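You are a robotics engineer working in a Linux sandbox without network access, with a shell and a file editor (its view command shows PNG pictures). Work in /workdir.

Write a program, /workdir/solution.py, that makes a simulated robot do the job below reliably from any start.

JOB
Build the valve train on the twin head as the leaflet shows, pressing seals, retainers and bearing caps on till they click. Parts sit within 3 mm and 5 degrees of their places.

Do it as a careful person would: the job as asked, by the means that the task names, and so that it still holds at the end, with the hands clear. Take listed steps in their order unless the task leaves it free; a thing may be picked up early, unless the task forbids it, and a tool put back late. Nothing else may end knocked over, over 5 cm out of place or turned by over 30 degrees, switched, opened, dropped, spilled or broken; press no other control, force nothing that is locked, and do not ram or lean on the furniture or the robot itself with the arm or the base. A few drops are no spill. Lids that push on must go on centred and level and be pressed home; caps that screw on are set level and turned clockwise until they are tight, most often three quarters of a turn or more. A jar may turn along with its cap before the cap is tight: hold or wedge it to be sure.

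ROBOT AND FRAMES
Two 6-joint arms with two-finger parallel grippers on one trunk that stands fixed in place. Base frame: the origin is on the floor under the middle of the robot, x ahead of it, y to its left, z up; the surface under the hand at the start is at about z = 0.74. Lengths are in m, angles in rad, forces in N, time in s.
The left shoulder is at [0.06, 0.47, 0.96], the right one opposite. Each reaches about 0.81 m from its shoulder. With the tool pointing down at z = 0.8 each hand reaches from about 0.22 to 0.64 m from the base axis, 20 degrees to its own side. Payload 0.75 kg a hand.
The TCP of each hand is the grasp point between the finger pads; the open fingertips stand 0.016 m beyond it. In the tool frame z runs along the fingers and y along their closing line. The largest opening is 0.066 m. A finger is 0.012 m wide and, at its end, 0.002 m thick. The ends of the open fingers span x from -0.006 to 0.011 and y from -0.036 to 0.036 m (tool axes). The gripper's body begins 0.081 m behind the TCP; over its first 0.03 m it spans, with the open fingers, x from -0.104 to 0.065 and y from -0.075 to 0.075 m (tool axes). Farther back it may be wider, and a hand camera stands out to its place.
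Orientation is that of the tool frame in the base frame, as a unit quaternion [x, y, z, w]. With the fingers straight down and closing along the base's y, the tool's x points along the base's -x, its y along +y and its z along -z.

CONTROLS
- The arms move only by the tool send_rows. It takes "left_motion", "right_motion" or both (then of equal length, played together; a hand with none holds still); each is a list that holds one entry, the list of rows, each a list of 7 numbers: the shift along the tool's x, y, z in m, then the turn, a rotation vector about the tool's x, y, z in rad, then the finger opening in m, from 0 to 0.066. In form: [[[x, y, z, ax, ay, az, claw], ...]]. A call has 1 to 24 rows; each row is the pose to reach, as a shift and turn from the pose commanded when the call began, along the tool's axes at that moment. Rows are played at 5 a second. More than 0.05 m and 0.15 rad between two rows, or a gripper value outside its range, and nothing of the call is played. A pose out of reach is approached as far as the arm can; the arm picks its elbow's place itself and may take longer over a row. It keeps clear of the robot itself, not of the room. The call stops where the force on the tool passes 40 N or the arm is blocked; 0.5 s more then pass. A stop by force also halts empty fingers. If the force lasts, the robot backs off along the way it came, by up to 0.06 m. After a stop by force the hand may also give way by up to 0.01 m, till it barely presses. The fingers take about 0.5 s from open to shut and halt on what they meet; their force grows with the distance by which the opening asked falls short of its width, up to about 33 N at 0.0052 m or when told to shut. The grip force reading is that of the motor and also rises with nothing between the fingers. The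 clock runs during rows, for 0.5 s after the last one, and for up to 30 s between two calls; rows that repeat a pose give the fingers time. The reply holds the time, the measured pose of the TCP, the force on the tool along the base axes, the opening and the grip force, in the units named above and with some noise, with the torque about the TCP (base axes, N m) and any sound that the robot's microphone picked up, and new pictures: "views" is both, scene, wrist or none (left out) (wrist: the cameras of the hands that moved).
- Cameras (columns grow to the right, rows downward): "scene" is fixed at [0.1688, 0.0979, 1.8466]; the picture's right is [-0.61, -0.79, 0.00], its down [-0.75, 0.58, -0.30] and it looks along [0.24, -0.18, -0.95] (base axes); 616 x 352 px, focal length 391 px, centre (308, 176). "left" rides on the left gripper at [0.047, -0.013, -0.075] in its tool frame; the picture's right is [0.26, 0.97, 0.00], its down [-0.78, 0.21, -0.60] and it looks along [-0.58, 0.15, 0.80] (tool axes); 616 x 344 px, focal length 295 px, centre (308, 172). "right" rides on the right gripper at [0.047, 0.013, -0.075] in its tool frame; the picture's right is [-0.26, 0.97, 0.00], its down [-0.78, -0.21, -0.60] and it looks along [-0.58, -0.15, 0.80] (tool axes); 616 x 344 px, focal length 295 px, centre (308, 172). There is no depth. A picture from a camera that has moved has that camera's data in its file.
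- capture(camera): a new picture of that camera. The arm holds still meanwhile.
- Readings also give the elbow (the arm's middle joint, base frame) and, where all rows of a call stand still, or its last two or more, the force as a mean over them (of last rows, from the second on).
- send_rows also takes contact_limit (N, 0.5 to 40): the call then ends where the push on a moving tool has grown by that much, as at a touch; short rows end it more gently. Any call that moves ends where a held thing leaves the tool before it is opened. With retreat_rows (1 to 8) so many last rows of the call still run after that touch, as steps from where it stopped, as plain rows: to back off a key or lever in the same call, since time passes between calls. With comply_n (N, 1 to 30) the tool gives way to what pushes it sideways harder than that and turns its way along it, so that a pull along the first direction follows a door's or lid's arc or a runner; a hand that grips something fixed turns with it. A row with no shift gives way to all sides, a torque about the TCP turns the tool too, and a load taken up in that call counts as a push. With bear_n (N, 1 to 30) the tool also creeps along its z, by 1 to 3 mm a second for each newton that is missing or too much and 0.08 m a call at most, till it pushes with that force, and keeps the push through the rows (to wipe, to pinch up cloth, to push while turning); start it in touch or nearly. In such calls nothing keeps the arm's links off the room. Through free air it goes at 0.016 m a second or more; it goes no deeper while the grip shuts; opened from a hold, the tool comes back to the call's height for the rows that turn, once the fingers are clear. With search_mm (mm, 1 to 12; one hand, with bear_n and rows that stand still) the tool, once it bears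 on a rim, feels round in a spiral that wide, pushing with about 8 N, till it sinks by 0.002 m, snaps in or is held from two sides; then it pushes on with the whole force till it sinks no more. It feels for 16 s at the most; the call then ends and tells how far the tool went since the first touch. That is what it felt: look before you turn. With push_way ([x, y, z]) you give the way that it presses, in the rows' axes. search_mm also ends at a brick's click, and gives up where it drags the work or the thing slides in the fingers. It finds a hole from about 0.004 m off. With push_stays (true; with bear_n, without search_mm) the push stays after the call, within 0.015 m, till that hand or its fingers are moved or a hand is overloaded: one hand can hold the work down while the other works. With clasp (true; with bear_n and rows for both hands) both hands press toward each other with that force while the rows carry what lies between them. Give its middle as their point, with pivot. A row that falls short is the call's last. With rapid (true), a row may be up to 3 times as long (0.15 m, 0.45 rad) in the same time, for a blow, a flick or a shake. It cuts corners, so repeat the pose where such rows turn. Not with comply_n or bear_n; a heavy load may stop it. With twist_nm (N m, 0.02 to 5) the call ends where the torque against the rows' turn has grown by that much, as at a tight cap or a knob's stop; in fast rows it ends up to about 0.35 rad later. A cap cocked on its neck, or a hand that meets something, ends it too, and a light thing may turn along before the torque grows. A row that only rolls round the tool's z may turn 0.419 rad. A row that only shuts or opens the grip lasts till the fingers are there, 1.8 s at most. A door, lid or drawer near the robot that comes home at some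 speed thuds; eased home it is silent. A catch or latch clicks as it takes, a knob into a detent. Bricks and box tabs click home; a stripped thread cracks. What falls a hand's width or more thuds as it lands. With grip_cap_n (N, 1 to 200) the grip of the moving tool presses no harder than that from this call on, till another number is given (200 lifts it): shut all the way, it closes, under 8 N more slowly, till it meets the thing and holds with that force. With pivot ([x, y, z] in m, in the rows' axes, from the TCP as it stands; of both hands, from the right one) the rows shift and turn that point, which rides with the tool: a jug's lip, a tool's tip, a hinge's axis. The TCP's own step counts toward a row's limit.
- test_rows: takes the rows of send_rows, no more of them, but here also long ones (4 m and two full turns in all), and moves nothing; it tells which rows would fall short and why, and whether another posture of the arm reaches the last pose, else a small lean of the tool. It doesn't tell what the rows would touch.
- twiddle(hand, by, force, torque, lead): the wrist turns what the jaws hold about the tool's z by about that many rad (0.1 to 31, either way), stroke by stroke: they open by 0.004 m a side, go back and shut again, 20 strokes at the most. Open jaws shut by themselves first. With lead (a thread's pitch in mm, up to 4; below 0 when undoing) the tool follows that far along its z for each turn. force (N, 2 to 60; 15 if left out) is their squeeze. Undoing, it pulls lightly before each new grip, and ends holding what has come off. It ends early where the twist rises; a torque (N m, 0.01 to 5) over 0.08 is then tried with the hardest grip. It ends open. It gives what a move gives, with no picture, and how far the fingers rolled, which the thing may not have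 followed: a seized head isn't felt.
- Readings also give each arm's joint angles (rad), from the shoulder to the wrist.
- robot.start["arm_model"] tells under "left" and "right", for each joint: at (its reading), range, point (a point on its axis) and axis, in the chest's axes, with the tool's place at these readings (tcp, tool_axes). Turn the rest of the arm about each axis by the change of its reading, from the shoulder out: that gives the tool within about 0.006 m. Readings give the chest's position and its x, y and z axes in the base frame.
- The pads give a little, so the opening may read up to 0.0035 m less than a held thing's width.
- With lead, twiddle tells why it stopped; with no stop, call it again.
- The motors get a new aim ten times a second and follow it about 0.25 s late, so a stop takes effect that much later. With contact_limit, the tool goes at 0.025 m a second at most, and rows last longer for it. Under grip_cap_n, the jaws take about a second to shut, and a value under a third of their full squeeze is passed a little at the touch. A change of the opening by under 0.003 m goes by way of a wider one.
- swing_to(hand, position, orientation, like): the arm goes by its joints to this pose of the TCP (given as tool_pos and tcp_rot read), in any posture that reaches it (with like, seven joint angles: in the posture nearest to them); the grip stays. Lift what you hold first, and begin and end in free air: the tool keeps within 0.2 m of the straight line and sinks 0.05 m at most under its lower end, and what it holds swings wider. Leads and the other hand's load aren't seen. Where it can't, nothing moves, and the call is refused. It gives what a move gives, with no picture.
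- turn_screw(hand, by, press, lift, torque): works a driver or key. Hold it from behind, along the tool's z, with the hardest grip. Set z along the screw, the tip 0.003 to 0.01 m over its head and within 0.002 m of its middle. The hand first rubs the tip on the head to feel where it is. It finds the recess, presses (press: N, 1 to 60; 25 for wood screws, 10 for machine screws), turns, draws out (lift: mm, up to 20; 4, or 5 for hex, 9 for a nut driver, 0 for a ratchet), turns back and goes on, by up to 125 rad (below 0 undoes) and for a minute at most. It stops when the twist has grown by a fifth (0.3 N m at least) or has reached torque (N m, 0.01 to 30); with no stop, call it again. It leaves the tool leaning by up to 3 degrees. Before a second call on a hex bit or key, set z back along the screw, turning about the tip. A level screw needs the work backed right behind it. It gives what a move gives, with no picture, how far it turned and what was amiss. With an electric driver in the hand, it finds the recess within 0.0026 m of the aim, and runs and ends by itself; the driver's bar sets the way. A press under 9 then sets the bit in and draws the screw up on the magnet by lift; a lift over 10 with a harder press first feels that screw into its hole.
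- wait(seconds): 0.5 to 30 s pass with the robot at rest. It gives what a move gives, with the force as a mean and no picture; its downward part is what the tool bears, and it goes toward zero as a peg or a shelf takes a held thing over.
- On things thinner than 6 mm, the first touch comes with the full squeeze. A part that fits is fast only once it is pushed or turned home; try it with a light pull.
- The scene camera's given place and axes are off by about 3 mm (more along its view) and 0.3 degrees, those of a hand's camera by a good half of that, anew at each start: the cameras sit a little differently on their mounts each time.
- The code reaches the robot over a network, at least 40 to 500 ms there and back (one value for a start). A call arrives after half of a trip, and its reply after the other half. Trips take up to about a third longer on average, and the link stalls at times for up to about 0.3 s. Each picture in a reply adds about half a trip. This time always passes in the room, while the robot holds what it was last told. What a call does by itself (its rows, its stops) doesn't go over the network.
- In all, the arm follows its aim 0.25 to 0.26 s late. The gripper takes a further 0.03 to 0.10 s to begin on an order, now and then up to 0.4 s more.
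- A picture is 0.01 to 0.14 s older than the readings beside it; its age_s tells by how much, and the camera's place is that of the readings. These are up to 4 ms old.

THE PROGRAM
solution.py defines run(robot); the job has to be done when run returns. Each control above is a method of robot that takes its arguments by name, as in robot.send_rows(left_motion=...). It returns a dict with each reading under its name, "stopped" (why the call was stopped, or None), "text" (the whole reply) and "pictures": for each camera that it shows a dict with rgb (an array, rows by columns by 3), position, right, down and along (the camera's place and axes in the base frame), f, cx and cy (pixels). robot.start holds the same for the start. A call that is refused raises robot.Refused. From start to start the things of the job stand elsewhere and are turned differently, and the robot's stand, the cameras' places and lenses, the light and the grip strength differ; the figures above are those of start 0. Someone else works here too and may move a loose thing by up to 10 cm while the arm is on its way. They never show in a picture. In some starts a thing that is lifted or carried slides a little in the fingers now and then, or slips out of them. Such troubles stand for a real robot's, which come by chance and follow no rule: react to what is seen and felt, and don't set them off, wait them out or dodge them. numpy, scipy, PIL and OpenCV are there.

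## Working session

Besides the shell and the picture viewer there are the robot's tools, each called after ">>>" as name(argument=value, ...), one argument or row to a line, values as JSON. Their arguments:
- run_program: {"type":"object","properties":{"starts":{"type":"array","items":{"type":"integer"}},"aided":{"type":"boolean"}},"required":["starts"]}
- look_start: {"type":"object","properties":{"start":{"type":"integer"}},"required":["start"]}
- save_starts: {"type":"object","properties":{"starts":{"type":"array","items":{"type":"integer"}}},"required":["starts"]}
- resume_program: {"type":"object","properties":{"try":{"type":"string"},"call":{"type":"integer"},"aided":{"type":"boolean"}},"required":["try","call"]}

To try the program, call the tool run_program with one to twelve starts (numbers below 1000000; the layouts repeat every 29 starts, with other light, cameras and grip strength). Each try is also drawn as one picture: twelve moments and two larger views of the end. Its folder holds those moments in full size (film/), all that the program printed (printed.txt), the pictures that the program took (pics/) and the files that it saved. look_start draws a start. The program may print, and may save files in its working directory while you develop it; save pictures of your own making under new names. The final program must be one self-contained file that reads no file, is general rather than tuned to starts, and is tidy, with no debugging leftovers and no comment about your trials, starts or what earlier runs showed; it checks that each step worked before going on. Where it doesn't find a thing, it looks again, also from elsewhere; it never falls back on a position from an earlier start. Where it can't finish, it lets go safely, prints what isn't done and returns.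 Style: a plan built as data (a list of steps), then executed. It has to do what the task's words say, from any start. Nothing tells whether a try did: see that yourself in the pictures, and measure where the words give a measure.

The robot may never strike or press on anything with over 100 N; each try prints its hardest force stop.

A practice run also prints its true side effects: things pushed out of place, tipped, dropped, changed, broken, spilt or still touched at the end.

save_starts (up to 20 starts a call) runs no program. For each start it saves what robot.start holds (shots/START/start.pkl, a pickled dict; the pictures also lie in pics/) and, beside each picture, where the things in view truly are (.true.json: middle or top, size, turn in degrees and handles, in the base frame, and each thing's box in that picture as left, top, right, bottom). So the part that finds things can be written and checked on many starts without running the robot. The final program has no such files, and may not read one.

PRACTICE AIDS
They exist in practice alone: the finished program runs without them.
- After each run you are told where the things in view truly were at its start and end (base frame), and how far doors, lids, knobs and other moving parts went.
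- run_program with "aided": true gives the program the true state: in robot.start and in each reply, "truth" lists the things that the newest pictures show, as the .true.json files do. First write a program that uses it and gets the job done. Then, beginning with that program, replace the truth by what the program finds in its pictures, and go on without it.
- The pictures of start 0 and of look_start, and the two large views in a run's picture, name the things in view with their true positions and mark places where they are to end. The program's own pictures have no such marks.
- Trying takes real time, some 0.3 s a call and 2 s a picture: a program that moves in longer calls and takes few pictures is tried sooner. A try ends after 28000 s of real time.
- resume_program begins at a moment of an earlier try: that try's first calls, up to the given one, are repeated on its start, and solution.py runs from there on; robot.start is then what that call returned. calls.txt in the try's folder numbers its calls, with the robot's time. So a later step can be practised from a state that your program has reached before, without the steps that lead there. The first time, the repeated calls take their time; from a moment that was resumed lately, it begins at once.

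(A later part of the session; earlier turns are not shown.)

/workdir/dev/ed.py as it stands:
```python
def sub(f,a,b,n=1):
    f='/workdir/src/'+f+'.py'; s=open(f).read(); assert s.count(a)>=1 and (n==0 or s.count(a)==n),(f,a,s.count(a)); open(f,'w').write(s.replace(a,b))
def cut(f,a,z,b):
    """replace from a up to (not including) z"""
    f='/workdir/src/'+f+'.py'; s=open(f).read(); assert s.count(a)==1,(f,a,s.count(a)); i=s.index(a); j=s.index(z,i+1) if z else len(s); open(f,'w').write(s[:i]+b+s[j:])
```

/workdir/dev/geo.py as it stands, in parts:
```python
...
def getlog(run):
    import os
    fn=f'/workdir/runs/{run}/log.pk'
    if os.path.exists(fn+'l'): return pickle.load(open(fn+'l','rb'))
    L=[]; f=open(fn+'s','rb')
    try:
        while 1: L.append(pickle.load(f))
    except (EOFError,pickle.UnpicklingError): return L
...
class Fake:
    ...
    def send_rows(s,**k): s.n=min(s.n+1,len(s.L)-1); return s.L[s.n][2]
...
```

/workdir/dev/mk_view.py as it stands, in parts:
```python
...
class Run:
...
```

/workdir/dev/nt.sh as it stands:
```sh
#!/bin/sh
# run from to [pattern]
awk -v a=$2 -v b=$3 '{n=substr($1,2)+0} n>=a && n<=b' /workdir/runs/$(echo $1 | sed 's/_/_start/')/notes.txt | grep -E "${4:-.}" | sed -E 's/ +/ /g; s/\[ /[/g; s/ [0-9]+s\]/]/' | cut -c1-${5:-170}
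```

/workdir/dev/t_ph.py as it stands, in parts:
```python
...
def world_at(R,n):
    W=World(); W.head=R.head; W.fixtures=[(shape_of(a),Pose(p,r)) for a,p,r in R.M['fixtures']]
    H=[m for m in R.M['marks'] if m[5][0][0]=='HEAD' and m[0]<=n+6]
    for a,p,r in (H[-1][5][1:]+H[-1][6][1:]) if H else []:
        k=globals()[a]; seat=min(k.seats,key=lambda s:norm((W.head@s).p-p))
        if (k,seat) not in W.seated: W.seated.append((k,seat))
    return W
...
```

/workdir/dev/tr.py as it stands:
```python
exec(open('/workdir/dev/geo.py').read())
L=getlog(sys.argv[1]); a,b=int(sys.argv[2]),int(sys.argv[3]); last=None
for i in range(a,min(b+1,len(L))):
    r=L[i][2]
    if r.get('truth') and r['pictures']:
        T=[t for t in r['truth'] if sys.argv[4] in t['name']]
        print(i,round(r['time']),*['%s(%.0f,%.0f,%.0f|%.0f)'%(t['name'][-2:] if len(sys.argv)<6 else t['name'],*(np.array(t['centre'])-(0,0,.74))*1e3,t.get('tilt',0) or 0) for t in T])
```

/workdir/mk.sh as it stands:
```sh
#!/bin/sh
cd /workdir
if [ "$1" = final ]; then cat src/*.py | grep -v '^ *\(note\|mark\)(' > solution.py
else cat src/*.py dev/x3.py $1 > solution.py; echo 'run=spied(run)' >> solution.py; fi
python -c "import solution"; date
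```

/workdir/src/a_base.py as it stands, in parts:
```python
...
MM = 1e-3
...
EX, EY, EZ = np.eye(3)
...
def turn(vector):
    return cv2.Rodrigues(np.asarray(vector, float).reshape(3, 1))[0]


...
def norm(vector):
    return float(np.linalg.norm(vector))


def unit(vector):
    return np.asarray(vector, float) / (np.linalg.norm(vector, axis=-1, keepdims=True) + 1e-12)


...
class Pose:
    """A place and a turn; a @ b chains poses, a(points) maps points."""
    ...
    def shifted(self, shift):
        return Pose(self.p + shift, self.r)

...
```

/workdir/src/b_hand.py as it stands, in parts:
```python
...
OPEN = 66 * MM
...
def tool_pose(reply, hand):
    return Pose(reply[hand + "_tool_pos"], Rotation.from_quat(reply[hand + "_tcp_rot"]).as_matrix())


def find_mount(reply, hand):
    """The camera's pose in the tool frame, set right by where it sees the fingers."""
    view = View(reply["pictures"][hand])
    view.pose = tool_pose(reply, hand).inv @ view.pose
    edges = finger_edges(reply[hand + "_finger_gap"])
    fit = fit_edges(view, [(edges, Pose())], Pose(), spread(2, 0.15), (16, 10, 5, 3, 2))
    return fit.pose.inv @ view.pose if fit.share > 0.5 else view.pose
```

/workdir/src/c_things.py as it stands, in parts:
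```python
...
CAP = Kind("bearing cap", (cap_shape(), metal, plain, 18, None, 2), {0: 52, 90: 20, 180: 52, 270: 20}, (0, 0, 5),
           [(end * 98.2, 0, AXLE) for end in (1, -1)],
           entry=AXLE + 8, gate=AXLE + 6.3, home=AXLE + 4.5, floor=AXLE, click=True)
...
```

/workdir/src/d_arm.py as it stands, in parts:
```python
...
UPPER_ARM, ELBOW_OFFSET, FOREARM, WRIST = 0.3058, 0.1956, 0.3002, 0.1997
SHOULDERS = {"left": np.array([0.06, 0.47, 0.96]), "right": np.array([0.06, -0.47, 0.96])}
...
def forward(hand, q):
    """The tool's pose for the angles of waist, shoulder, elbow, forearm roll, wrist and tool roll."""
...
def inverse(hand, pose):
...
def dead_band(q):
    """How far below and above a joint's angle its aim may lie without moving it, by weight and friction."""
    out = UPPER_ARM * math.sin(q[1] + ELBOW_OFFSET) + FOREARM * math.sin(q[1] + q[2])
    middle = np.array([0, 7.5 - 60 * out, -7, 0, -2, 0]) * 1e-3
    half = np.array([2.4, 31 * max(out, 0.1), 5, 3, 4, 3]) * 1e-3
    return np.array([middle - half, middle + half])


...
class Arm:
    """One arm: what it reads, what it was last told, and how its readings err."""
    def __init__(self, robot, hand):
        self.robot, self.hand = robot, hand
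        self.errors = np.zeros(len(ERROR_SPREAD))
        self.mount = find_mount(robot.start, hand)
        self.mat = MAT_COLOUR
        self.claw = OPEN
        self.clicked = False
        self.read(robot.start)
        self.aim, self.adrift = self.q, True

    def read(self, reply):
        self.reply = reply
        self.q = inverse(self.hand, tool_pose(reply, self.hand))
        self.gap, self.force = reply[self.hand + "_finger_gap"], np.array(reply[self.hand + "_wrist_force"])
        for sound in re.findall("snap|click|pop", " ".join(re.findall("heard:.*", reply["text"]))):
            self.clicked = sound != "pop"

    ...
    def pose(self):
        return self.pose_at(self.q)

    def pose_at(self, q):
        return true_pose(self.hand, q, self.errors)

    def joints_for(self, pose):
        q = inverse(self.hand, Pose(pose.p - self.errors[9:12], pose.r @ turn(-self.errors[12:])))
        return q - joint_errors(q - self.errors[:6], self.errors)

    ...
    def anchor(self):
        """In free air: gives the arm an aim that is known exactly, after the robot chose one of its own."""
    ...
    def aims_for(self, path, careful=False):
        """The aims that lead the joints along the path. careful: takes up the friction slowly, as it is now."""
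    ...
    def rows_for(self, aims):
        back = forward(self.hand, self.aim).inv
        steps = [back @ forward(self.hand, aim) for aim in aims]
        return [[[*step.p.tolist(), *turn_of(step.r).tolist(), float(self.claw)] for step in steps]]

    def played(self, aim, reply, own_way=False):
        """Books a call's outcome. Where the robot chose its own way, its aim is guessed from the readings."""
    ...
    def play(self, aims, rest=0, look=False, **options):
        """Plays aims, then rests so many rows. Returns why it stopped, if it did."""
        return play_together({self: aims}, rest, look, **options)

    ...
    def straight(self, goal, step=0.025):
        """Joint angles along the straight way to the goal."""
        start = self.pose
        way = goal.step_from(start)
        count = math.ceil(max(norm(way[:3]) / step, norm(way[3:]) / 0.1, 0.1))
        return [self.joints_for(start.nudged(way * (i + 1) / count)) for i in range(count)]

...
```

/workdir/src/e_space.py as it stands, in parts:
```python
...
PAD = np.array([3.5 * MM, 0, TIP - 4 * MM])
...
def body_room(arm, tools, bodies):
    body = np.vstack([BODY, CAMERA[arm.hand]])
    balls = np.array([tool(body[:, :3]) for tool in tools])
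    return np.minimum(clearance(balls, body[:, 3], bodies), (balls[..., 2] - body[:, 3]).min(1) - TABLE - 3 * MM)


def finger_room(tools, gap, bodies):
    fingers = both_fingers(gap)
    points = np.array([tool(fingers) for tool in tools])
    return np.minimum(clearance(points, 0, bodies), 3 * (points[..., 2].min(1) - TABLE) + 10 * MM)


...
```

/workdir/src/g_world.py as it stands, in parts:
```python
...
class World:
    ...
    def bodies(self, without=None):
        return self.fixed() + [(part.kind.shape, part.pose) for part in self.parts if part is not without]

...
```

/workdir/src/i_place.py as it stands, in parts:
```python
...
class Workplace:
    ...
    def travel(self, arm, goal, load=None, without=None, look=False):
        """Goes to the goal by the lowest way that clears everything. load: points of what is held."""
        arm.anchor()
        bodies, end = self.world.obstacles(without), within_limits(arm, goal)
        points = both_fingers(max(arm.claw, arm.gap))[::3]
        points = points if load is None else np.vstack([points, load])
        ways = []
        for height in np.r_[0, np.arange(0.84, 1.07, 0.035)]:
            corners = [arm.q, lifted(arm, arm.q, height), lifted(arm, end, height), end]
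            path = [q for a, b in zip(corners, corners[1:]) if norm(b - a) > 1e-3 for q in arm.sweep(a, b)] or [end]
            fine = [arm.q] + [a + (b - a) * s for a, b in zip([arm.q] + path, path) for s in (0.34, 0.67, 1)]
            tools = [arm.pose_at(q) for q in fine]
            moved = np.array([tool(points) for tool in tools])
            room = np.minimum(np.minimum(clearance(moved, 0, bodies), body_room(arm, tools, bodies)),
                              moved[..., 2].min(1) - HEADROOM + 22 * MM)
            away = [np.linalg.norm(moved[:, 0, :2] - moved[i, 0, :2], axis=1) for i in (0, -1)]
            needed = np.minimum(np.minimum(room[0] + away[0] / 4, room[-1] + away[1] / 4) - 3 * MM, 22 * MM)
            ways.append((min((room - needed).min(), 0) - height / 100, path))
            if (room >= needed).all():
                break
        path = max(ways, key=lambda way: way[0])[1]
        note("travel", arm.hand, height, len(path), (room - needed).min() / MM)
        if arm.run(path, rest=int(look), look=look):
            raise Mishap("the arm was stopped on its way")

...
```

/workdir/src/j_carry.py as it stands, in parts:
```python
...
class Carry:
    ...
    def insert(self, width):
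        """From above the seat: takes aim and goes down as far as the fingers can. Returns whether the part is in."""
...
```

```bash
cd /workdir && n=$(grep -m1 '== camshaft' runs/018_start35/notes.txt | sed 's/\[\([0-9]*\).*/\1/'); grep 'stock camshaft' runs/018_start35/notes.txt; dev/nt.sh 018_35 $n 600 '==|spot|ASTRAY|MISHAP|!|mouth|shut|set|hold|at ' 125 | head -64
```

```text
[14 32s] stock camshaft 0.34(524,-87,16|3)
[531 920s] stock camshaft 0.17(474,58,17|4)
[549 996s] stock camshaft 0.19(386,-655,16|4)
[567 1072s] stock camshaft 0.20(192,-407,16|3)
[585 1135s] stock camshaft 0.18(472,19,17|5)
[451] == camshaft right cost 2.32 tilt 40.0 0.34(524,-87,16|3) to [50.9 -24.4 76. ]
[453] spot 0.34(524,-87,16|3) -> 0.31(533,-17,17|6)
[453] ASTRAY it is not where it was seen
[454] spot 0.34(524,-87,16|3) -> 0.41(527,-91,19|2)
[456] spot 0.34(524,-87,16|3) -> 0.49(527,-90,20|2)
[458] spot 0.34(524,-87,16|3) -> 0.42(523,-91,17|1)
[458] == camshaft right cost 3.42 tilt -25.0 0.42(523,-91,17|1) to [28. -8.4 76. ]
[460] spot 0.42(523,-91,17|1) -> 0.38(526,-90,20|4)
[461] mouth 0.64 160.81 0.35 [2.4 -0.3 0.6 -0.9 0. 1.9]
[466] at [0.2 -0.6 0.4] [-4.9 -2.4 1.5]
[467] shut 15.6 [0.3 -0.5 0.5]
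[468] ! stopped in row 5 (right hand): the force on the tool passed its limit at 40 N (the readings are from after the stop);
[470] ! stopped in row 4 (right hand): the force on the tool passed its limit at 40 N (the readings are from after the stop);
[471] ! stopped in row 6 (right hand): the force on the tool passed its limit at 40 N (the readings are from after the stop);
[473] ! stopped in row 3 (right hand): the force on the tool passed its limit at 40 N (the readings are from after the stop);
[474] ! stopped in row 5 (right hand): the force on the tool passed its limit at 40 N (the readings are from after the stop);
[476] ! stopped in row 3 (right hand): the force on the tool passed its limit at 40 N (the readings are from after the stop);
[479] MISHAP the arm was stopped on its way
[479] == camshaft right cost 1.48 tilt -25.0 0.38(509,-102,20|0) to [28. -8.4 76. ]
[481] spot 0.38(509,-102,20|0) -> 0.56(520,-104,20|3)
[482] mouth 0.61 156.76 0.31 [1.4 0. 1.4 0.4 -0. -0.4]
[484] at [-0.4 -0.6 1.4] [-0.4 -0.1 2.9]
[485] shut 15.6 [-0.2 -0.7 1.6]
[486] ! stopped in row 7 (right hand): the arm was blocked; the commanded pose is now the measured one stopped in row 7 (righ
[488] ! stopped in row 4 (right hand): the force on the tool passed its limit at 40 N (the readings are from after the stop);
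[489] ! stopped in row 6 (right hand): the force on the tool passed its limit at 40 N (the readings are from after the stop);
[491] hold 0.77 112.0 [-1.4 0.3 4.9 -0.6 -16.1 0.8]
[493] set [1.9 -1.9 -0.1] [-6.1 -3.7 5.8]
[496] MISHAP the arm was stopped on its way
[496] == camshaft right cost 1.48 tilt -25.0 0.56(509,-102,20|0) to [28. -8.4 76. ]
[497] spot 0.56(509,-102,20|0) -> 0.34(508,-105,20|3)
[497] ASTRAY it is not where it was seen
[499] spot 0.56(509,-102,20|0) -> 0.40(508,-105,18|1)
[501] spot 0.56(509,-102,20|0) -> 0.44(508,-105,19|1)
[503] spot 0.56(509,-102,20|0) -> 0.39(506,-105,18|2)
[503] == camshaft right cost 1.88 tilt 26.0 0.39(506,-105,18|2) to [50.9 -24.4 76. ]
[504] spot 0.39(506,-105,18|2) -> 0.42(505,-100,16|3)
[505] mouth 0.38 96.16 0.19 [-0.2 1. -0.2 -0.4 0.1 -1. ]
[509] at [-0.2 1.2 0.8] [-1.9 -2.1 1.7]
[510] shut 27.8 [-0.3 1.1 0.7]
[513] ASTRAY the fingers did not close on it
[514] spot 0.42(505,-99,15|2) -> 0.20(475,21,17|4)
[516] spot 0.42(505,-99,15|2) -> 0.39(505,-106,17|2)
[518] spot 0.42(505,-99,15|2) -> 0.41(505,-105,18|2)
[532] spot 0.17(474,58,17|4) -> 0.23(472,-55,31|1)
[534] spot 0.17(474,58,17|4) -> 0.23(472,-55,31|1)
[536] spot 0.17(474,58,17|4) -> 0.23(472,-22,31|1)
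[549] == camshaft right cost 1.5 tilt 13.0 0.19(386,-655,16|4) to [0. 0. 123.7]
[550] spot 0.19(386,-655,16|4) -> 0.10(386,-658,16|7)
[550] ASTRAY it is not where it was seen
[551] spot 0.19(386,-655,16|4) -> 0.16(313,-653,16|3)
[552] spot 0.19(386,-655,16|4) -> 0.19(504,-668,18|2)
[554] spot 0.19(386,-655,16|4) -> 0.19(504,-668,18|2)
[568] spot 0.20(192,-407,16|3) -> 0.06(195,-410,16|3)
[569] spot 0.20(192,-407,16|3) -> 0.07(193,-404,16|3)
[571] ! None right hand out of reach, approached as far as the arm can: row 2 (row 2: the arm would meet the robot's body; sh
[571] MISHAP the arm was stopped on its way
```

```bash
cd /workdir && export OMP_NUM_THREADS=1 && python dev/mk_view.py 2 1 0 018_35:453,456,461,491; python - <<'E'
exec(open('/workdir/dev/mk_view.py').read())
R=Run('018_start35'); a=R.arms['right']
for n in list(range(466,477))+list(range(485,491)):
    nm,kw,r=R.L[n]; a.read(r); rows=kw.get('right_motion',[[[0]*7]])[0]; print(n,nm[:5],(a.pose(PAD)/MM).round(0),a.q.round(2),a.force,round(a.gap/MM,1),len(rows),'cmd %.0f'%(norm(rows[-1][:3])/MM),r['stopped'] and r['stopped'][11:50], np.round(r['right_wrist_torque'],2))
E
```

```text
466 send_ [528. -90. 762.] [0.58 0.93 1.16 0.46 0.79 1.88] [-4.9 -2.4  1.5] 29.9 3 cmd 1 None [ 0.01 -0.21 -0.01]
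467 send_ [528. -91. 762.] [0.58 0.93 1.16 0.46 0.79 1.88] [-3.  -2.2  1.6] 15.6 2 cmd 0 None [ 0.   -0.23 -0.06]
468 send_ [518. -98. 762.] [0.58 0.92 1.16 0.43 0.85 1.92] [ 0.4 -0.8 -1.9] 15.6 9 cmd 147 row 5 (right hand): the force on the to [0.01 0.13 0.06]
469 swing [518. -98. 762.] [0.58 0.92 1.16 0.43 0.84 1.92] [ 5.6  2.1 -1.1] 15.6 1 cmd 0 None [-0.11  0.24  0.06]
470 send_ [ 502. -102.  776.] [0.57 0.92 1.11 0.42 1.   1.92] [ 1.9  0.4 -2.9] 15.6 24 cmd 246 row 4 (right hand): the force on the to [0.   0.09 0.02]
471 send_ [ 492. -110.  782.] [0.57 0.91 1.08 0.38 1.1  2.  ] [ 3.6  1.5 -4.7] 15.6 8 cmd 139 row 6 (right hand): the force on the to [-0.05  0.12  0.01]
472 swing [ 493. -111.  782.] [0.57 0.91 1.09 0.38 1.1  2.  ] [ 3.9  2.5 -4.3] 15.6 1 cmd 0 None [-0.02  0.12  0.01]
473 send_ [ 506. -101.  763.] [0.59 0.91 1.16 0.37 0.9  2.  ] [-3.1 -2.9 -1.9] 15.6 3 cmd 58 row 3 (right hand): the force on the to [ 0.14 -0.18 -0.11]
474 send_ [ 497. -111.  765.] [0.59 0.91 1.14 0.33 0.98 2.05] [ 1.6  1.3 -3.3] 15.6 9 cmd 155 row 5 (right hand): the force on the to [-0.04  0.12 -0.01]
475 swing [ 496. -112.  764.] [0.59 0.91 1.15 0.33 0.99 2.05] [-4.8 -2.4 -3. ] 15.6 1 cmd 0 None [ 0.08 -0.25 -0.11]
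476 send_ [ 509. -103.  764.] [0.59 0.91 1.16 0.36 0.89 2.  ] [-2.6 -1.4 -4.8] 15.6 3 cmd 70 row 3 (right hand): the force on the to [ 0.08 -0.18 -0.09]
485 send_ [ 522. -104.  761.] [0.57 0.87 1.27 0.49 0.71 1.87] [-2.3 -1.1  2.7] 15.6 2 cmd 0 None [-0.03 -0.16 -0.02]
486 send_ [ 504. -118.  766.] [0.56 0.85 1.26 0.41 0.84 1.96] [ 2.3  1.1 -3.3] 15.6 9 cmd 147 row 7 (right hand): the arm was blocked [-0.08  0.11  0.05]
487 swing [ 504. -118.  765.] [0.56 0.85 1.27 0.41 0.84 1.96] [ 3.1  2.6 -4.4] 15.6 1 cmd 0 None [-0.05  0.16 -0.01]
488 send_ [ 486. -123.  774.] [0.56 0.85 1.24 0.4  0.97 1.96] [ 2.5  1.2 -4.5] 15.6 24 cmd 216 row 4 (right hand): the force on the to [0.   0.12 0.  ]
489 send_ [ 479. -132.  788.] [0.55 0.84 1.2  0.36 1.1  2.04] [ 1.7  0.4 -2.6] 15.6 8 cmd 143 row 6 (right hand): the force on the to [0.01 0.06 0.  ]
490 swing [ 480. -133.  788.] [0.55 0.84 1.2  0.36 1.09 2.04] [ 4.4  1.9 -3.7] 15.6 1 cmd 0 None [-0.02  0.16  0.07]
```

View /workdir/v/a.png

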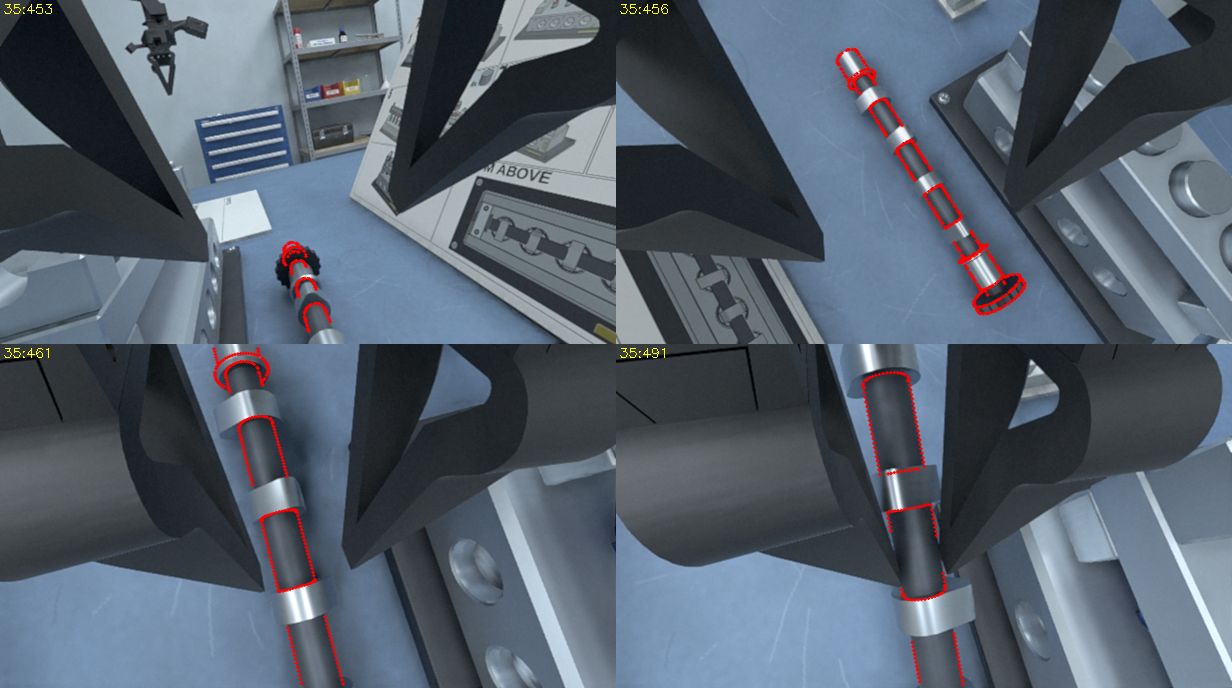

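```bash
cd /workdir && export OMP_NUM_THREADS=1 && cat > dev/stops.py <<'E'
exec(open('/workdir/dev/mk_view.py').read())
for run in sorted(sum([glob.glob(f'/workdir/runs/{a}_*') for a in sys.argv[1:]],[])):
    run=run.split('/')[-1]; L=getlog(run)
    for n in range(1,len(L)):
        nm,kw,r=L[n]
        if r.get('stopped') and ('force' in r['stopped'] or 'blocked' in r['stopped']):
            hand='left' if 'left hand' in r['stopped'] else 'right'; r0=L[n-1][2]
            q0,q1=[inverse(hand,tool_pose(x,hand)) for x in (r0,r)]; P=tool_pose(r,hand)
            out=UPPER_ARM*math.sin(q1[1]+ELBOW_OFFSET)+FOREARM*math.sin(q1[1]+q1[2])
            print(run[:3]+'_'+run[9:],n,nm[:4],hand[0],'out %.2f r %.2f'%(out,norm((P.p-SHOULDERS[hand])[:2])),'gap %.0f'%(r[hand+'_finger_gap']/MM),(P.p/MM).round(0),'q',q0[1:3].round(2),'dq',(q1-q0)[:5].round(2),r['stopped'][11:17],re.findall('blocked|\d+ N',r['stopped'])[0])
E
python dev/stops.py 013 016 017 018 | cut -c1-170
```

```text
013_2 589 send l out 0.59 r 0.68 gap 28 [ 391. -128.  874.] q [1.16 0.24] dq [-0.   -0.07  0.21 -0.   -0.07] row 6  52 N
013_2 643 send l out 0.59 r 0.69 gap 28 [ 399. -126.  876.] q [1.07 0.44] dq [-0.01  0.01  0.02  0.02  0.06] row 6  52 N
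013_2 673 swin l out 0.59 r 0.74 gap 28 [ 420. -176.  886.] q [1.09 0.57] dq [ 0.    0.   -0.01 -0.01  0.  ] ft han 40 N
016_9 600 send l out 0.50 r 0.60 gap 60 [473.  33. 765.] q [0.87 1.37] dq [ 0.01 -0.    0.   -0.01 -0.01] row 1  40 N
017_17 471 send r out 0.54 r 0.53 gap 15 [ 584. -404.  787.] q [0.87 1.18] dq [-0.   -0.01 -0.04  0.02  0.15] row 5  blocked
017_17 473 send r out 0.56 r 0.52 gap 15 [ 579. -406.  857.] q [0.86 1.14] dq [ 0.   -0.03 -0.19  0.    0.32] row 6  40 N
018_33 481 send r out 0.55 r 0.52 gap 15 [ 551. -307.  787.] q [0.92 1.09] dq [-0.   -0.01 -0.04  0.    0.16] row 5  40 N
018_33 514 send r out 0.53 r 0.47 gap 66 [ 448. -199.  893.] q [0.42 1.47] dq [-0.04  0.27 -0.35  0.06  0.33] row 7  45 N
018_33 516 send r out 0.59 r 0.50 gap 65 [ 470. -187.  854.] q [0.69 1.12] dq [-0.03  0.38 -0.53  0.09  0.35] row 9  48 N
018_33 518 send r out 0.59 r 0.50 gap 66 [ 468. -186.  844.] q [1.07 0.59] dq [ 0.    0.03 -0.03  0.    0.02] row 4  40 N
018_35 468 send r out 0.54 r 0.59 gap 16 [518. -98. 765.] q [0.93 1.16] dq [-0.   -0.01  0.   -0.03  0.06] row 5  40 N
018_35 470 send r out 0.54 r 0.58 gap 16 [ 504. -102.  778.] q [0.92 1.16] dq [-0.01 -0.   -0.05 -0.01  0.16] row 4  40 N
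018_35 471 send r out 0.55 r 0.56 gap 16 [ 496. -110.  784.] q [0.92 1.11] dq [ 0.   -0.   -0.03 -0.04  0.1 ] row 6  40 N
018_35 473 send r out 0.54 r 0.58 gap 16 [ 507. -101.  766.] q [0.91 1.09] dq [ 0.02 -0.    0.07 -0.01 -0.2 ] row 3  40 N
018_35 474 send r out 0.54 r 0.57 gap 16 [ 499. -111.  768.] q [0.91 1.16] dq [-0.   -0.   -0.02 -0.03  0.09] row 5  40 N
018_35 476 send r out 0.54 r 0.58 gap 16 [ 510. -103.  768.] q [0.91 1.15] dq [ 0.   -0.    0.01  0.03 -0.09] row 3  40 N
018_35 486 send r out 0.52 r 0.57 gap 16 [ 504. -118.  770.] q [0.87 1.27] dq [-0.   -0.02 -0.01 -0.08  0.13] row 7  blocked
018_35 488 send r out 0.53 r 0.55 gap 16 [ 488. -124.  777.] q [0.85 1.27] dq [-0.   -0.   -0.03 -0.01  0.14] row 4  40 N
018_35 489 send r out 0.53 r 0.54 gap 16 [ 483. -133.  790.] q [0.85 1.24] dq [-0.01 -0.01 -0.04 -0.04  0.12] row 6  40 N
018_43 475 send r out 0.56 r 0.57 gap 16 [ 598. -276.  786.] q [0.96 1.  ] dq [-0.   -0.01 -0.04  0.    0.15] row 5  40 N
018_43 489 send r out 0.55 r 0.56 gap 16 [ 586. -274.  779.] q [0.91 1.12] dq [-0.   -0.01 -0.04 -0.01  0.16] row 6  blocked
018_43 491 send r out 0.56 r 0.58 gap 16 [482. -72. 839.] q [0.91 1.08] dq [ 0.39 -0.01 -0.18  0.04  0.18] row 10 40 N
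018_43 494 send r out 0.57 r 0.57 gap 16 [ 551. -179.  844.] q [0.89 0.7 ] dq [-0.21  0.01  0.17 -0.03 -0.17] row 6  40 N
018_43 497 send r out 0.56 r 0.56 gap 16 [ 572. -234.  834.] q [0.89 0.87] dq [-0.08 -0.01  0.06 -0.02 -0.05] row 5  40 N/workdir/dev/stops.py:10: SyntaxWarning: invalid escape sequence '\d'
  print(run[:3]+'_'+run[9:],n,nm[:4],hand[0],'out %.2f r %.2f'%(out,norm((P.p-SHOULDERS[hand])[:2])),'gap %.0f'%(r[hand+'_finger_gap']/MM),(P.p/MM).round(0),'q',q0[1:3].round(2),'dq',(q1-q0)[:5].round(2),r['stopped'][11:17],re.findall('blocked|\d+ N',r['stopped'])[0])
```

```bash
cd /workdir && cat > dev/exp7.py <<'E'

def run(robot):
    arm=Arm(robot,'right'); arm.claw=0
    def show(t):
        p=forward('right',arm.q).p
        print(t,(p/MM).round(0),arm.q[:5].round(3),arm.force,round(arm.gap/MM,1),(arm.reply.get('stopped') or '')[:60][11:],round(arm.reply['time'],1))
    arm.anchor(); show('anchored'); home=arm.pose; q0=arm.q.copy()
    def back():
        arm.anchor()
        arm.run(arm.straight(Pose(np.r_[home.p[:2],max(arm.pose.p[2],home.p[2]+.012)],home.r))); arm.anchor()
        arm.run(arm.straight(home.shifted(-2*MM*EZ),step=8*MM),rest=2); arm.anchor(); show('   back')
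    def lift(name,aims,**o):
        arm.play(aims,**o); show(name); back()
    def up(h,step): return arm.straight(arm.pose.shifted(h*EZ),step=step)
    for name,lead,drag,step in (('lead',.06,0,.015),('leadfast',.06,0,.04),('drag',0,.015,.02),('drag fast',0,.02,.04),('slow',0,0,.006)):
        here=arm.pose
        if drag:
            inward=unit((SHOULDERS['right']-here.p)*(0,1,0))
            poses=[here.shifted(inward*drag*s-3*MM*EZ) for s in (.5,1,1.5)]; poses+=[poses[-1].shifted(EZ*step*(i+1)) for i in range(int(.12/step))]
            aims=arm.aims_for([arm.joints_for(p) for p in poses])
        else: aims=arm.aims_for(up(.12,step))
        if lead:
            first=arm.aim+(0,-lead,.02,0,0,0); aims=[first]+[a+(0,-lead/2,0,0,0,0) for a in aims]
        lift(name,aims)
    p=forward('right',arm.joints_for(arm.pose.shifted(.1*EZ)))
    r=robot.swing_to(hand='right',position=p.p.tolist(),orientation=Rotation.from_matrix(p.r).as_quat().tolist(),like=list(arm.reply['right_joint angles'])); arm.read(r); arm.adrift=True; show('swing'); back()
    aim=arm.aims_for(up(.13,.2))[-1]; r=robot.send_rows(right_motion=arm.rows_for([aim,aim,aim]),rapid=True); arm.played(aim,r); show('rapid'); back()
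E
cat src/a_base.py src/b_edges.py src/b_hand.py src/d_arm.py > /tmp/lib.py; python - <<'E'
s=open('/tmp/lib.py').read().replace('self.mount = find_mount(robot.start, hand)','self.mount = None')
open('/workdir/solution.py','w').write(s+open('/workdir/dev/exp7.py').read())
E
python -c "import solution"
```

```text
(no output)
```

>>> resume_program(
  try="018_start35",
  call=467,
)

```text
start 35: the program crashed; ended at 799 s after 26 calls; force stops 5, the hardest at 40 N; side effects: vt cam is still touched; picture: runs/019_start35/film.png
truly, at the start (base frame, m): blue valve spring middle [0.237, 0.231, 0.752], turned -95.0 degrees; bucket tappet middle [0.422, 0.436, 0.755], turned -14.0 degrees; blue valve spring middle [0.35, 0.21, 0.764], turned -84.0 degrees; bucket tappet middle [0.537, 0.087, 0.752], turned -173.0 degrees; blue valve spring middle [0.622, -0.063, 0.758], turned 75.0 degrees; bucket tappet middle [0.617, 0.098, 0.752], turned 9.0 degrees; blue valve spring middle [0.329, 0.515, 0.758], turned 70.0 degrees; bucket tappet middle [0.583, 0.246, 0.752], turned -30.0 degrees; cam housing middle [0.293, -0.338, 0.764], turned 113.0 degrees; camshaft middle [0.531, -0.087, 0.756], turned 87.0 degrees; stem seal middle [0.243, 0.312, 0.746], turned 5.0 degrees; spring retainer middle [0.561, 0.419, 0.745], turned 34.0 degrees; stem seal middle [0.507, 0.304, 0.752], turned -145.0 degrees; spring retainer middle [0.419, 0.242, 0.751], turned 126.0 degrees; stem seal middle [0.552, 0.133, 0.746], turned -179.0 degrees; spring retainer middle [0.652, 0.472, 0.745], turned -18.0 degrees
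truly, at the end (base frame, m): bucket tappet middle [0.425, -0.021, 0.838], turned -138.0 degrees; blue valve spring middle [0.425, 0.021, 0.82], turned -85.0 degrees; bucket tappet middle [0.425, 0.022, 0.838], turned 157.0 degrees; bucket tappet middle [0.426, -0.063, 0.839], turned -23.0 degrees; blue valve spring middle [0.425, -0.021, 0.82], turned -83.0 degrees; bucket tappet middle [0.425, 0.063, 0.838], turned -75.0 degrees; cam housing middle [0.425, 0.0, 0.846], turned -90.0 degrees; camshaft middle [0.531, -0.087, 0.756], turned 88.0 degrees; stem seal middle [0.425, 0.063, 0.812], turned -177.0 degrees; spring retainer middle [0.425, 0.063, 0.841], turned 111.0 degrees; stem seal middle [0.425, -0.021, 0.812], turned 165.0 degrees; bearing cap middle [0.543, -0.386, 0.749], turned -70.0 degrees; bearing cap middle [0.636, -0.328, 0.749], turned -89.0 degrees; camshaft rest middle [0.395, -0.3, 0.755], turned -90.0 degrees; leaflet middle [0.758, 0.015, 0.873], turned -92.0 degrees; kitting board middle [0.395, 0.3, 0.743], turned -90.0 degrees
anchored [526. -91. 765.] [0.578 0.928 1.157 0.461 0.785] [ 0.2  0.7 -0.2] 15.6  770.1
lead [ 513. -102.  765.] [0.577 0.915 1.164 0.414 0.868] [4.3 3.  0.2] 15.6 row 6 (right hand): the force on the tool passed  771.8
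   back [526. -92. 765.] [0.577 0.927 1.157 0.458 0.789] [-8.7 -6.   5.5] 15.6  774.5
leadfast [ 513. -102.  765.] [0.577 0.919 1.153 0.406 0.888] [ 3.4  1.7 -3.6] 15.6 row 5 (right hand): the force on the tool passed  776.1
   back [528. -91. 765.] [0.578 0.93  1.154 0.459 0.783] [-9.1 -6.3  6.4] 15.6  778.8
drag [ 513. -126.  770.] [0.539 0.877 1.218 0.411 0.896] [ 2.2  2.1 -3.1] 15.6 row 9 (right hand): the force on the tool passed  781.0
   back [525. -88. 765.] [0.583 0.928 1.158 0.465 0.779] [-9.9 -6.1  6.9] 15.6  784.0
drag fast [ 509. -131.  766.] [0.533 0.868 1.253 0.428 0.876] [2.5 1.4 0.7] 15.6 row 6 (right hand): the force on the tool passed  785.8
   back [527. -89. 766.] [0.58  0.93  1.151 0.462 0.786] [-3.9 -3.2  5.7] 15.6  789.0
slow [ 512. -102.  766.] [0.577 0.918 1.15  0.41  0.897] [ 3.2  1.3 -3.7] 15.6 row 12 (right hand): the arm was blocked; the com 791.9
   back [528. -91. 766.] [0.577 0.926 1.16  0.463 0.774] [-9.4 -6.8  7.7] 15.6  795.0
swing [ 505. -106.  766.] [0.577 0.92  1.142 0.392 0.946] [3.2 0.7 0. ] 15.6 ght hand): the force on the tool passed its limit 796.3
   back [527. -91. 766.] [0.576 0.926 1.158 0.466 0.783] [-9.1 -5.4  7.2] 15.6  799.2
Traceback (most recent call last):
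  File "solution.py", line 784, in run
    aim=arm.aims_for(up(.13,.2))[-1]; r=robot.send_rows(right_motion=arm.rows_for([aim,aim,aim]),rapid=True); arm.played(aim,r); show('rapid'); back()
                                        ~~~~~~~~~~~~~~~^^^^^^^^^^^^^^^^^^^^^^^^^^^^^^^^^^^^^^^^^^^^^^^^^^^^^
Refused: row 1 steps farther than a row can; nothing moved
```

```bash
cd /workdir && export OMP_NUM_THREADS=1 && ./mk.sh; dev/nt.sh 018_33 503 522 '==|spot|ASTRAY|MISHAP|!|mouth|shut|set|hold|at |travel|confirm' 130;  python - <<'E'
exec(open('/workdir/dev/mk_view.py').read())
R=Run('018_start33'); a=R.arms['right']
for n in list(range(510,521)):
    nm,kw,r=R.L[n]; a.read(r); rows=kw.get('right_motion',[[[0]*7]])[0]; print(n,nm[:5],(a.pose(PAD)/MM).round(0),a.q.round(2),a.force,len(rows))
E
```

```text
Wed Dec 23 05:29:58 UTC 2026
[503] hold 0.72 142.09 [0. 0. -0. 0.3 -0.1 0.1]
[510] ! None heard: snap
[513] == bearing cap right cost 3.63 tilt 20.0 0.66(522,-208,10|0) to [-98.2 0. 123.7]
[513] travel right 0.88 13 3.0
[514] ! stopped in row 7 (right hand): the force on the tool passed its limit at 45 N (the readings are from after the stop); the 
[514] MISHAP the arm was stopped on its way
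[514] == bearing cap right cost 3.63 tilt 20.0 0.66(522,-208,10|0) to [-98.2 0. 123.7]
[515] travel right 0.91 8 3.0
[516] ! stopped in row 9 (right hand): the force on the tool passed its limit at 48 N (the readings are from after the stop); the 
[516] MISHAP the arm was stopped on its way
[516] == bearing cap right cost 3.63 tilt 20.0 0.66(522,-208,10|0) to [-98.2 0. 123.7]
[517] travel right 0.0 3 3.0
[518] ! stopped in row 4 (right hand): the force on the tool passed its limit at 40 N (the readings are from after the stop); the 
[518] MISHAP the arm was stopped on its way
[518] == bearing cap right cost 3.63 tilt 20.0 0.66(522,-208,10|0) to [-98.2 0. 123.7]
[519] travel right 0.0 3 3.0
[520] spot 0.66(522,-208,10|0) -> 0.70(523,-207,7|1)
[521] mouth 0.71 160.32 0.58 [-1.7 -0.4 -0.6 -0.1 0.7 -0. ]
510 send_ [ 432. -187.  873.] [ 0.6   0.47  1.51  0.06  1.21 -0.95] [-1.9 -1.   9. ] 1
511 send_ [ 432. -187.  872.] [ 0.6   0.47  1.51  0.06  1.21 -0.95] [-0.4  0.2 -1.2] 1
512 send_ [ 433. -187.  872.] [ 0.6   0.47  1.51  0.06  1.21 -0.95] [ 2.2  1.  -1. ] 2
513 send_ [ 431. -188.  903.] [ 0.6   0.42  1.47  0.06  1.29 -0.94] [ 1.   0.  -4.1] 3
514 send_ [ 449. -184.  878.] [ 0.56  0.69  1.12  0.12  1.62 -1.49] [6.8 4.1 6.3] 14
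515 swing [ 449. -183.  878.] [ 0.56  0.69  1.12  0.12  1.62 -1.49] [5.7 3.3 1.4] 1
516 send_ [ 468. -171.  836.] [ 0.53  1.07  0.59  0.2   1.97 -2.17] [19.6 11.2  5.5] 9
517 swing [ 469. -170.  836.] [ 0.53  1.07  0.59  0.2   1.97 -2.15] [12.9  8.4  1. ] 1
518 send_ [ 465. -170.  827.] [ 0.53  1.1   0.56  0.2   1.99 -2.25] [ 7.4  4.2 -3.7] 4
519 swing [ 466. -171.  827.] [ 0.53  1.1   0.56  0.2   1.99 -2.24] [ 4.5  1.8 -1.7] 1
520 send_ [ 490. -238.  780.] [ 0.4   1.18  0.58  0.16  1.98 -2.5 ] [1.  0.9 1.3] 4
```

```bash
cd /workdir && export OMP_NUM_THREADS=1 && cat > /tmp/t.py <<'E'
exec(open('/workdir/dev/t_ph.py').read().split("def features")[0])
R=Run('018_start33'); a=R.arms['right']; W=world_at(R,503); W.seated.append((CAP,CAP.seats[0])); B=W.bodies()
for n in (514,516,518):
    nm,kw,r=R.L[n]; a.read(R.L[n-1][2]); q0=a.q; rows=kw['right_motion'][0]; base=forward('right',q0+(0 if n==514 else dead_band(q0).mean(0)))
    if n==514: base=forward('right',q0+dead_band(q0)[0]*(0,1,1,0,0,0))
    print('call',n,'start',(a.pose(PAD)/MM).round(0),'room %.0f'%(finger_room([a.pose],OPEN,B)[0]/MM))
    for i,row in enumerate(rows[:10]):
        q=inverse('right',base@Pose(row[:3],turn(np.array(row[3:6])))); q=q-np.where(q>q0,dead_band(q)[1],dead_band(q)[0]); t=a.pose_at(q)
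        print('  ',i+1,(t(PAD)/MM).round(0),q[1:3].round(2),'room %.0f body %.0f'%(finger_room([t],OPEN,B)[0]/MM,body_room(a,[t],B)[0]/MM))
    a.read(r); print('  stop',(a.pose(PAD)/MM).round(0),a.q[1:3].round(2),'room %.0f body %.0f'%(finger_room([a.pose],OPEN,B)[0]/MM,body_room(a,[a.pose],B)[0]/MM))
E
python /tmp/t.py; python dev/tr.py 018_start33 500 543 cap | tail -4
```

```text
call 514 start [ 431. -188.  903.] room 18
   1 [ 438. -188.  895.] [0.48 1.41] room 11 body 60
   2 [ 446. -189.  886.] [0.54 1.34] room 4 body 60
   3 [ 453. -191.  877.] [0.6  1.27] room -2 body 60
   4 [ 460. -193.  868.] [0.66 1.2 ] room -2 body 60
   5 [ 466. -196.  859.] [0.72 1.13] room -3 body 60
   6 [ 472. -199.  849.] [0.78 1.06] room 0 body 60
   7 [ 476. -203.  839.] [0.84 0.99] room 7 body 60
   8 [ 480. -207.  829.] [0.9  0.92] room 15 body 60
   9 [ 483. -212.  819.] [0.96 0.85] room 22 body 60
   10 [ 486. -217.  808.] [1.02 0.78] room 19 body 60
  stop [ 449. -184.  878.] [0.69 1.12] room -0 body 60
call 516 start [ 449. -183.  878.] room -0
   1 [ 457. -188.  867.] [0.75 1.05] room -2 body 60
   2 [ 465. -193.  854.] [0.82 0.98] room -2 body 60
   3 [ 471. -198.  842.] [0.88 0.91] room 7 body 60
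   4 [ 477. -205.  830.] [0.95 0.83] room 16 body 60
   5 [ 481. -212.  817.] [1.01 0.76] room 17 body 60
   6 [ 485. -219.  804.] [1.08 0.69] room 14 body 60
   7 [ 487. -228.  791.] [1.14 0.62] room 13 body 40
   8 [ 489. -237.  778.] [1.21 0.55] room 11 body 37
   9 [ 489. -237.  778.] [1.21 0.55] room 11 body 37
  stop [ 468. -171.  836.] [1.07 0.59] room 1 body 60
call 518 start [ 469. -170.  836.] room 0
   1 [ 478. -192.  816.] [1.11 0.58] room 12 body 60
   2 [ 485. -214.  797.] [1.16 0.57] room 10 body 60
   3 [ 489. -237.  778.] [1.2  0.56] room 12 body 37
   4 [ 489. -237.  778.] [1.2  0.56] room 12 body 37
  stop [ 465. -170.  827.] [1.1  0.56] room 2 body 60
520 985
521 988
527 1001 ap(425,-3,169|1) ap(425,-198,133|0)
528 1003 ap(427,-4,149|1) ap(425,-198,133|0)
```

```bash
cd /workdir && export OMP_NUM_THREADS=1 && python - <<'E'
import sys; sys.path.insert(0,'/workdir/dev')
from ed import *
sub('i_place','''ways.append((min((room - needed).min(), 0) - height / 100, path))''','''ways.append(((room - needed).min(), path))''')
E
n=$(grep -m1 'slipped' runs/018_start44/notes.txt | sed 's/\[\([0-9]*\).*/\1/'); dev/nt.sh 018_44 $((n-12)) 420 '==|spot|ASTRAY|MISHAP|!|mouth|shut|set|hold|at |stock spring' 135 | head -42; python dev/tr.py 018_start44 $((n-5)) $((n+30)) retainer | sed 's/er(4[0-9]*,[-0-9]*,10[0-9]|[0-9])//g' | head -12
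```

```text
[290] == spring retainer left cost 2.7 tilt 26.0 0.58(660,172,5|0) to [21. 0. 95.]
[291] spot 0.58(660,172,5|0) -> 0.60(660,169,3|0)
[292] mouth 0.83 132.8 0.52 [0. -0.1 0.7 0. 0.2 0. ]
[295] at [-0.5 -0.7 1.7] [1.6 -1.3 1.3]
[296] shut 22.7 [-0.2 -0.8 2.2]
[298] ! stopped in row 8 (left hand): the held thing left the tool; the commanded pose is now the measured one stopped in row 8 (left h
[301] ASTRAY it has slipped out of the fingers
[305] spot 0.60(472,-24,68|0) -> 0.16(527,-92,24|87)
[306] spot 0.60(472,-24,68|0) -> 0.16(527,-92,24|87)
[308] spot 0.60(472,-24,68|0) -> 0.16(527,-92,24|87)
[308] == spring retainer left cost 5.91 tilt 26.0 0.52(503,169,7|31) to [21. 0. 95.]
[309] spot 0.52(503,169,7|31) -> 0.60(503,168,7|28)
[310] mouth 0.74 118.04 0.8 [-1. -0.6 0.1 -1.5 0.6 0.3]
[312] at [-0. 0.3 2.5] [-1.3 0.9 4.6]
[313] shut 23.2 [-1.5 -1. 2. ]
[315] hold 0.94 118.71 [-0.7 0.2 -0. -2.6 -1.3 1.3]
[316] hold 0.94 118.1 [-0. 0. 0. -0.5 -0. 0.2]
[330] ! None heard: snap
[346] stock spring retainer 0.44(648,-24,5|180)
[347] spot 0.44(648,-24,5|180) -> 0.67(650,-20,1|179)
[360] stock spring retainer 0.58(647,-26,5|180)
[361] spot 0.58(647,-26,5|180) -> 0.52(649,-23,4|180)
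[362] spot 0.58(647,-26,5|180) -> 0.53(648,-22,4|180)
[363] spot 0.58(647,-26,5|180) -> 0.52(648,-22,4|180)
[376] stock spring retainer 0.42(641,-32,12|92)
[376] == spring retainer right cost 23.08 tilt 139.14 0.42(641,-32,12|92) to [56.5 -41. 75.2]
[377] spot 0.42(641,-32,12|92) -> 0.34(642,-26,8|77)
[377] ASTRAY it is not where it was seen
[378] spot 0.42(641,-32,12|92) -> 0.45(642,-30,11|91)
[379] spot 0.42(641,-32,12|92) -> 0.45(642,-30,11|90)
[380] spot 0.42(641,-32,12|92) -> 0.46(642,-30,11|90)
[393] stock spring retainer 0.56(646,-27,5|0)
[393] == spring retainer right cost 5.44 tilt 48.0 0.56(646,-27,5|0) to [56.5 -31.5 74. ]
[394] spot 0.56(646,-27,5|0) -> 0.50(650,-23,2|2)
[395] mouth 0.62 98.47 0.41 [-0.2 -0. -0.2 0.3 0.8 0. ]
[400] at [-1.1 0.9 -0.4] [3.3 1.8 4. ]
[401] shut 0.0 [1.4 -1.8 0.2]
[404] ASTRAY the fingers did not close on it
[405] spot 0.50(649,-23,2|1) -> 0.48(640,7,4|180)
[406] spot 0.50(649,-23,2|1) -> 0.48(640,7,4|180)
[407] spot 0.50(649,-23,2|1) -> 0.48(640,7,4|180)
298 463   er(505,167,8|25)
305 478   er(505,167,8|25)
306 484   er(505,167,8|25)
308 492   er(505,167,8|25)
309 496   er(505,167,8|25)
310 498   er(505,167,8|25)
315 506   er(471,-23,131|4)
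316 507   er(475,-22,121|1)
```

```bash
cd /workdir && export OMP_NUM_THREADS=1 && python dev/mk_view.py 4 1.5 200x140 018_44:347,361,362,377,379,394,395,405; python dev/tr.py 018_start44 335 410 retainer | sed 's/er(4[0-9]*,[-0-9]*,10[0-9]|[0-9])//g' | awk 'NF>2' | uniq -f2 | head
```

```text
(no output)
```

View /workdir/v/a.png

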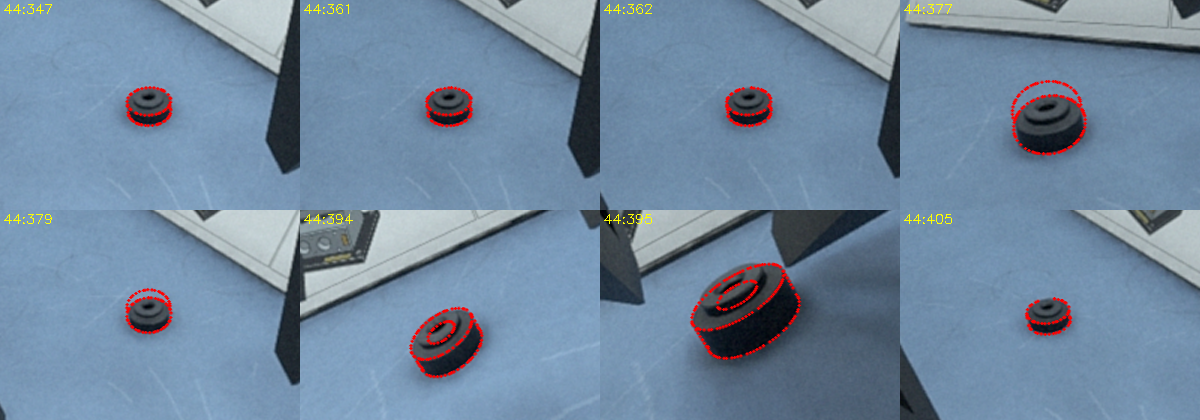

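```bash
cd /workdir && export OMP_NUM_THREADS=1; for r in 32 36 39 41; do for n in $(grep 'slipped' runs/018_start$r/notes.txt | sed 's/\[\([0-9]*\).*/\1/'); do echo "--$r"; dev/nt.sh 018_$r $((n-12)) $((n+9)) '==|spot|ASTRAY|MISHAP|!|shut|set|hold|felt' 112 | grep -B4 -A3 slipped; done; done
```

```text
--32
[394] == tappet left cost 5.93 tilt 32.0 0.89(664,162,12|0) to [21. 0. 86.]
[395] spot 0.89(664,162,12|0) -> 0.75(663,161,11|0)
[399] shut 28.8 [-1.6 1.3 -0.7]
[403] ASTRAY it has slipped out of the fingers
[404] spot 0.75(662,162,12|0) -> 0.32(705,213,10|0)
[405] spot 0.75(662,162,12|0) -> 0.31(705,213,10|0)
[406] spot 0.75(662,162,12|0) -> 0.30(705,213,10|0)
--32
[418] == tappet right cost 1.37 tilt 4.0 0.75(340,0,12|0) to [21. 0. 86.]
[420] spot 0.75(340,0,12|0) -> 0.84(340,-0,11|0)
[425] shut 28.8 [-0.7 0.8 0.5]
[427] ! stopped in row 8 (right hand): the held thing left the tool; the commanded pose is now the measured one 
[430] ASTRAY it has slipped out of the fingers
[432] spot 0.84(459,-57,114|0) -> 0.85(341,-1,11|0)
[432] == tappet right cost 1.4 tilt 4.0 0.85(341,-1,11|0) to [21. 0. 86.]
[433] spot 0.85(341,-1,11|0) -> 0.81(342,-2,11|0)
--36
[387] == tappet left cost 1.56 tilt 13.0 0.84(643,281,12|1) to [-21. 0. 86.]
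[388] spot 0.84(643,281,12|1) -> 0.80(643,280,11|0)
[392] shut 28.8 [-0.2 -0.8 1. ]
[396] ASTRAY it has slipped out of the fingers
[397] spot 0.80(643,281,12|0) -> 0.82(645,295,12|0)
[397] == tappet left cost 1.56 tilt 13.0 0.82(645,295,12|0) to [-21. 0. 86.]
[398] spot 0.82(645,295,12|0) -> 0.83(645,295,11|0)
--39
[502] spot 0.53(340,-180,12|0) -> 0.79(341,-180,11|0)
[507] shut 28.7 [-0.4 -1. 0.5]
[509] ! stopped in row 8 (right hand): the held thing left the tool; the commanded pose is now the measured one 
[512] ASTRAY it has slipped out of the fingers
[514] spot 0.79(475,-165,114|0) -> 0.71(475,-129,114|180)
[516] spot 0.79(475,-165,114|0) -> 0.52(322,-123,5|1)
[516] == tappet right cost 1.51 tilt 4.0 0.52(322,-123,5|1) to [63. 0. 86.]
--39
[787] == tappet right cost 3.29 tilt 4.0 0.74(343,-142,12|0) to [63. 0. 86.]
[788] spot 0.74(343,-142,12|0) -> 0.72(341,-142,13|1)
[792] shut 28.4 [-0. 0.6 1.2]
[793] ! stopped in row 5 (right hand): the held thing left the tool; the commanded pose is now the measured one 
[796] ASTRAY it has slipped out of the fingers
[798] spot 0.72(341,-143,12|0) -> 0.81(332,-143,11|180)
[798] == tappet right cost 22.62 tilt 140.0 0.81(332,-143,11|180) to [59.5 -43.8 75.6]
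[799] spot 0.81(332,-143,11|180) -> 0.88(332,-144,7|179)
--41
[407] == cam housing right cost 0.48 tilt 4.0 0.45(362,-308,22|1) to [0. 0. 81.5]
[408] spot 0.45(362,-308,22|1) -> 0.74(360,-312,21|0)
[412] shut 51.8 [-1.1 -0.3 1.1]
[414] ! stopped in row 7 (right hand): the held thing left the tool; the commanded pose is now the measured one 
[417] ASTRAY it has slipped out of the fingers
[419] spot 0.74(434,-229,36|0) -> 0.87(354,-314,23|1)
[419] == cam housing right cost 0.4 tilt 4.0 0.87(354,-314,23|1) to [0. 0. 81.5]
[420] spot 0.87(354,-314,23|1) -> 0.75(354,-313,22|0)
--41
[417] ASTRAY it has slipped out of the fingers
[419] spot 0.74(434,-229,36|0) -> 0.87(354,-314,23|1)
[419] == cam housing right cost 0.4 tilt 4.0 0.87(354,-314,23|1) to [0. 0. 81.5]
[420] spot 0.87(354,-314,23|1) -> 0.75(354,-313,22|0)
[424] shut 51.8 [-0.4 -0.3 0.7]
[425] ! stopped in row 5 (right hand): the held thing left the tool; the commanded pose is now the measured one 
[428] ASTRAY it has slipped out of the fingers
[430] spot 0.75(355,-315,24|0) -> 0.77(355,-315,23|1)
[430] == cam housing right cost 0.45 tilt 4.0 0.77(355,-315,23|1) to [0. 0. 81.5]
[431] spot 0.77(355,-315,23|1) -> 0.75(356,-314,22|0)
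```

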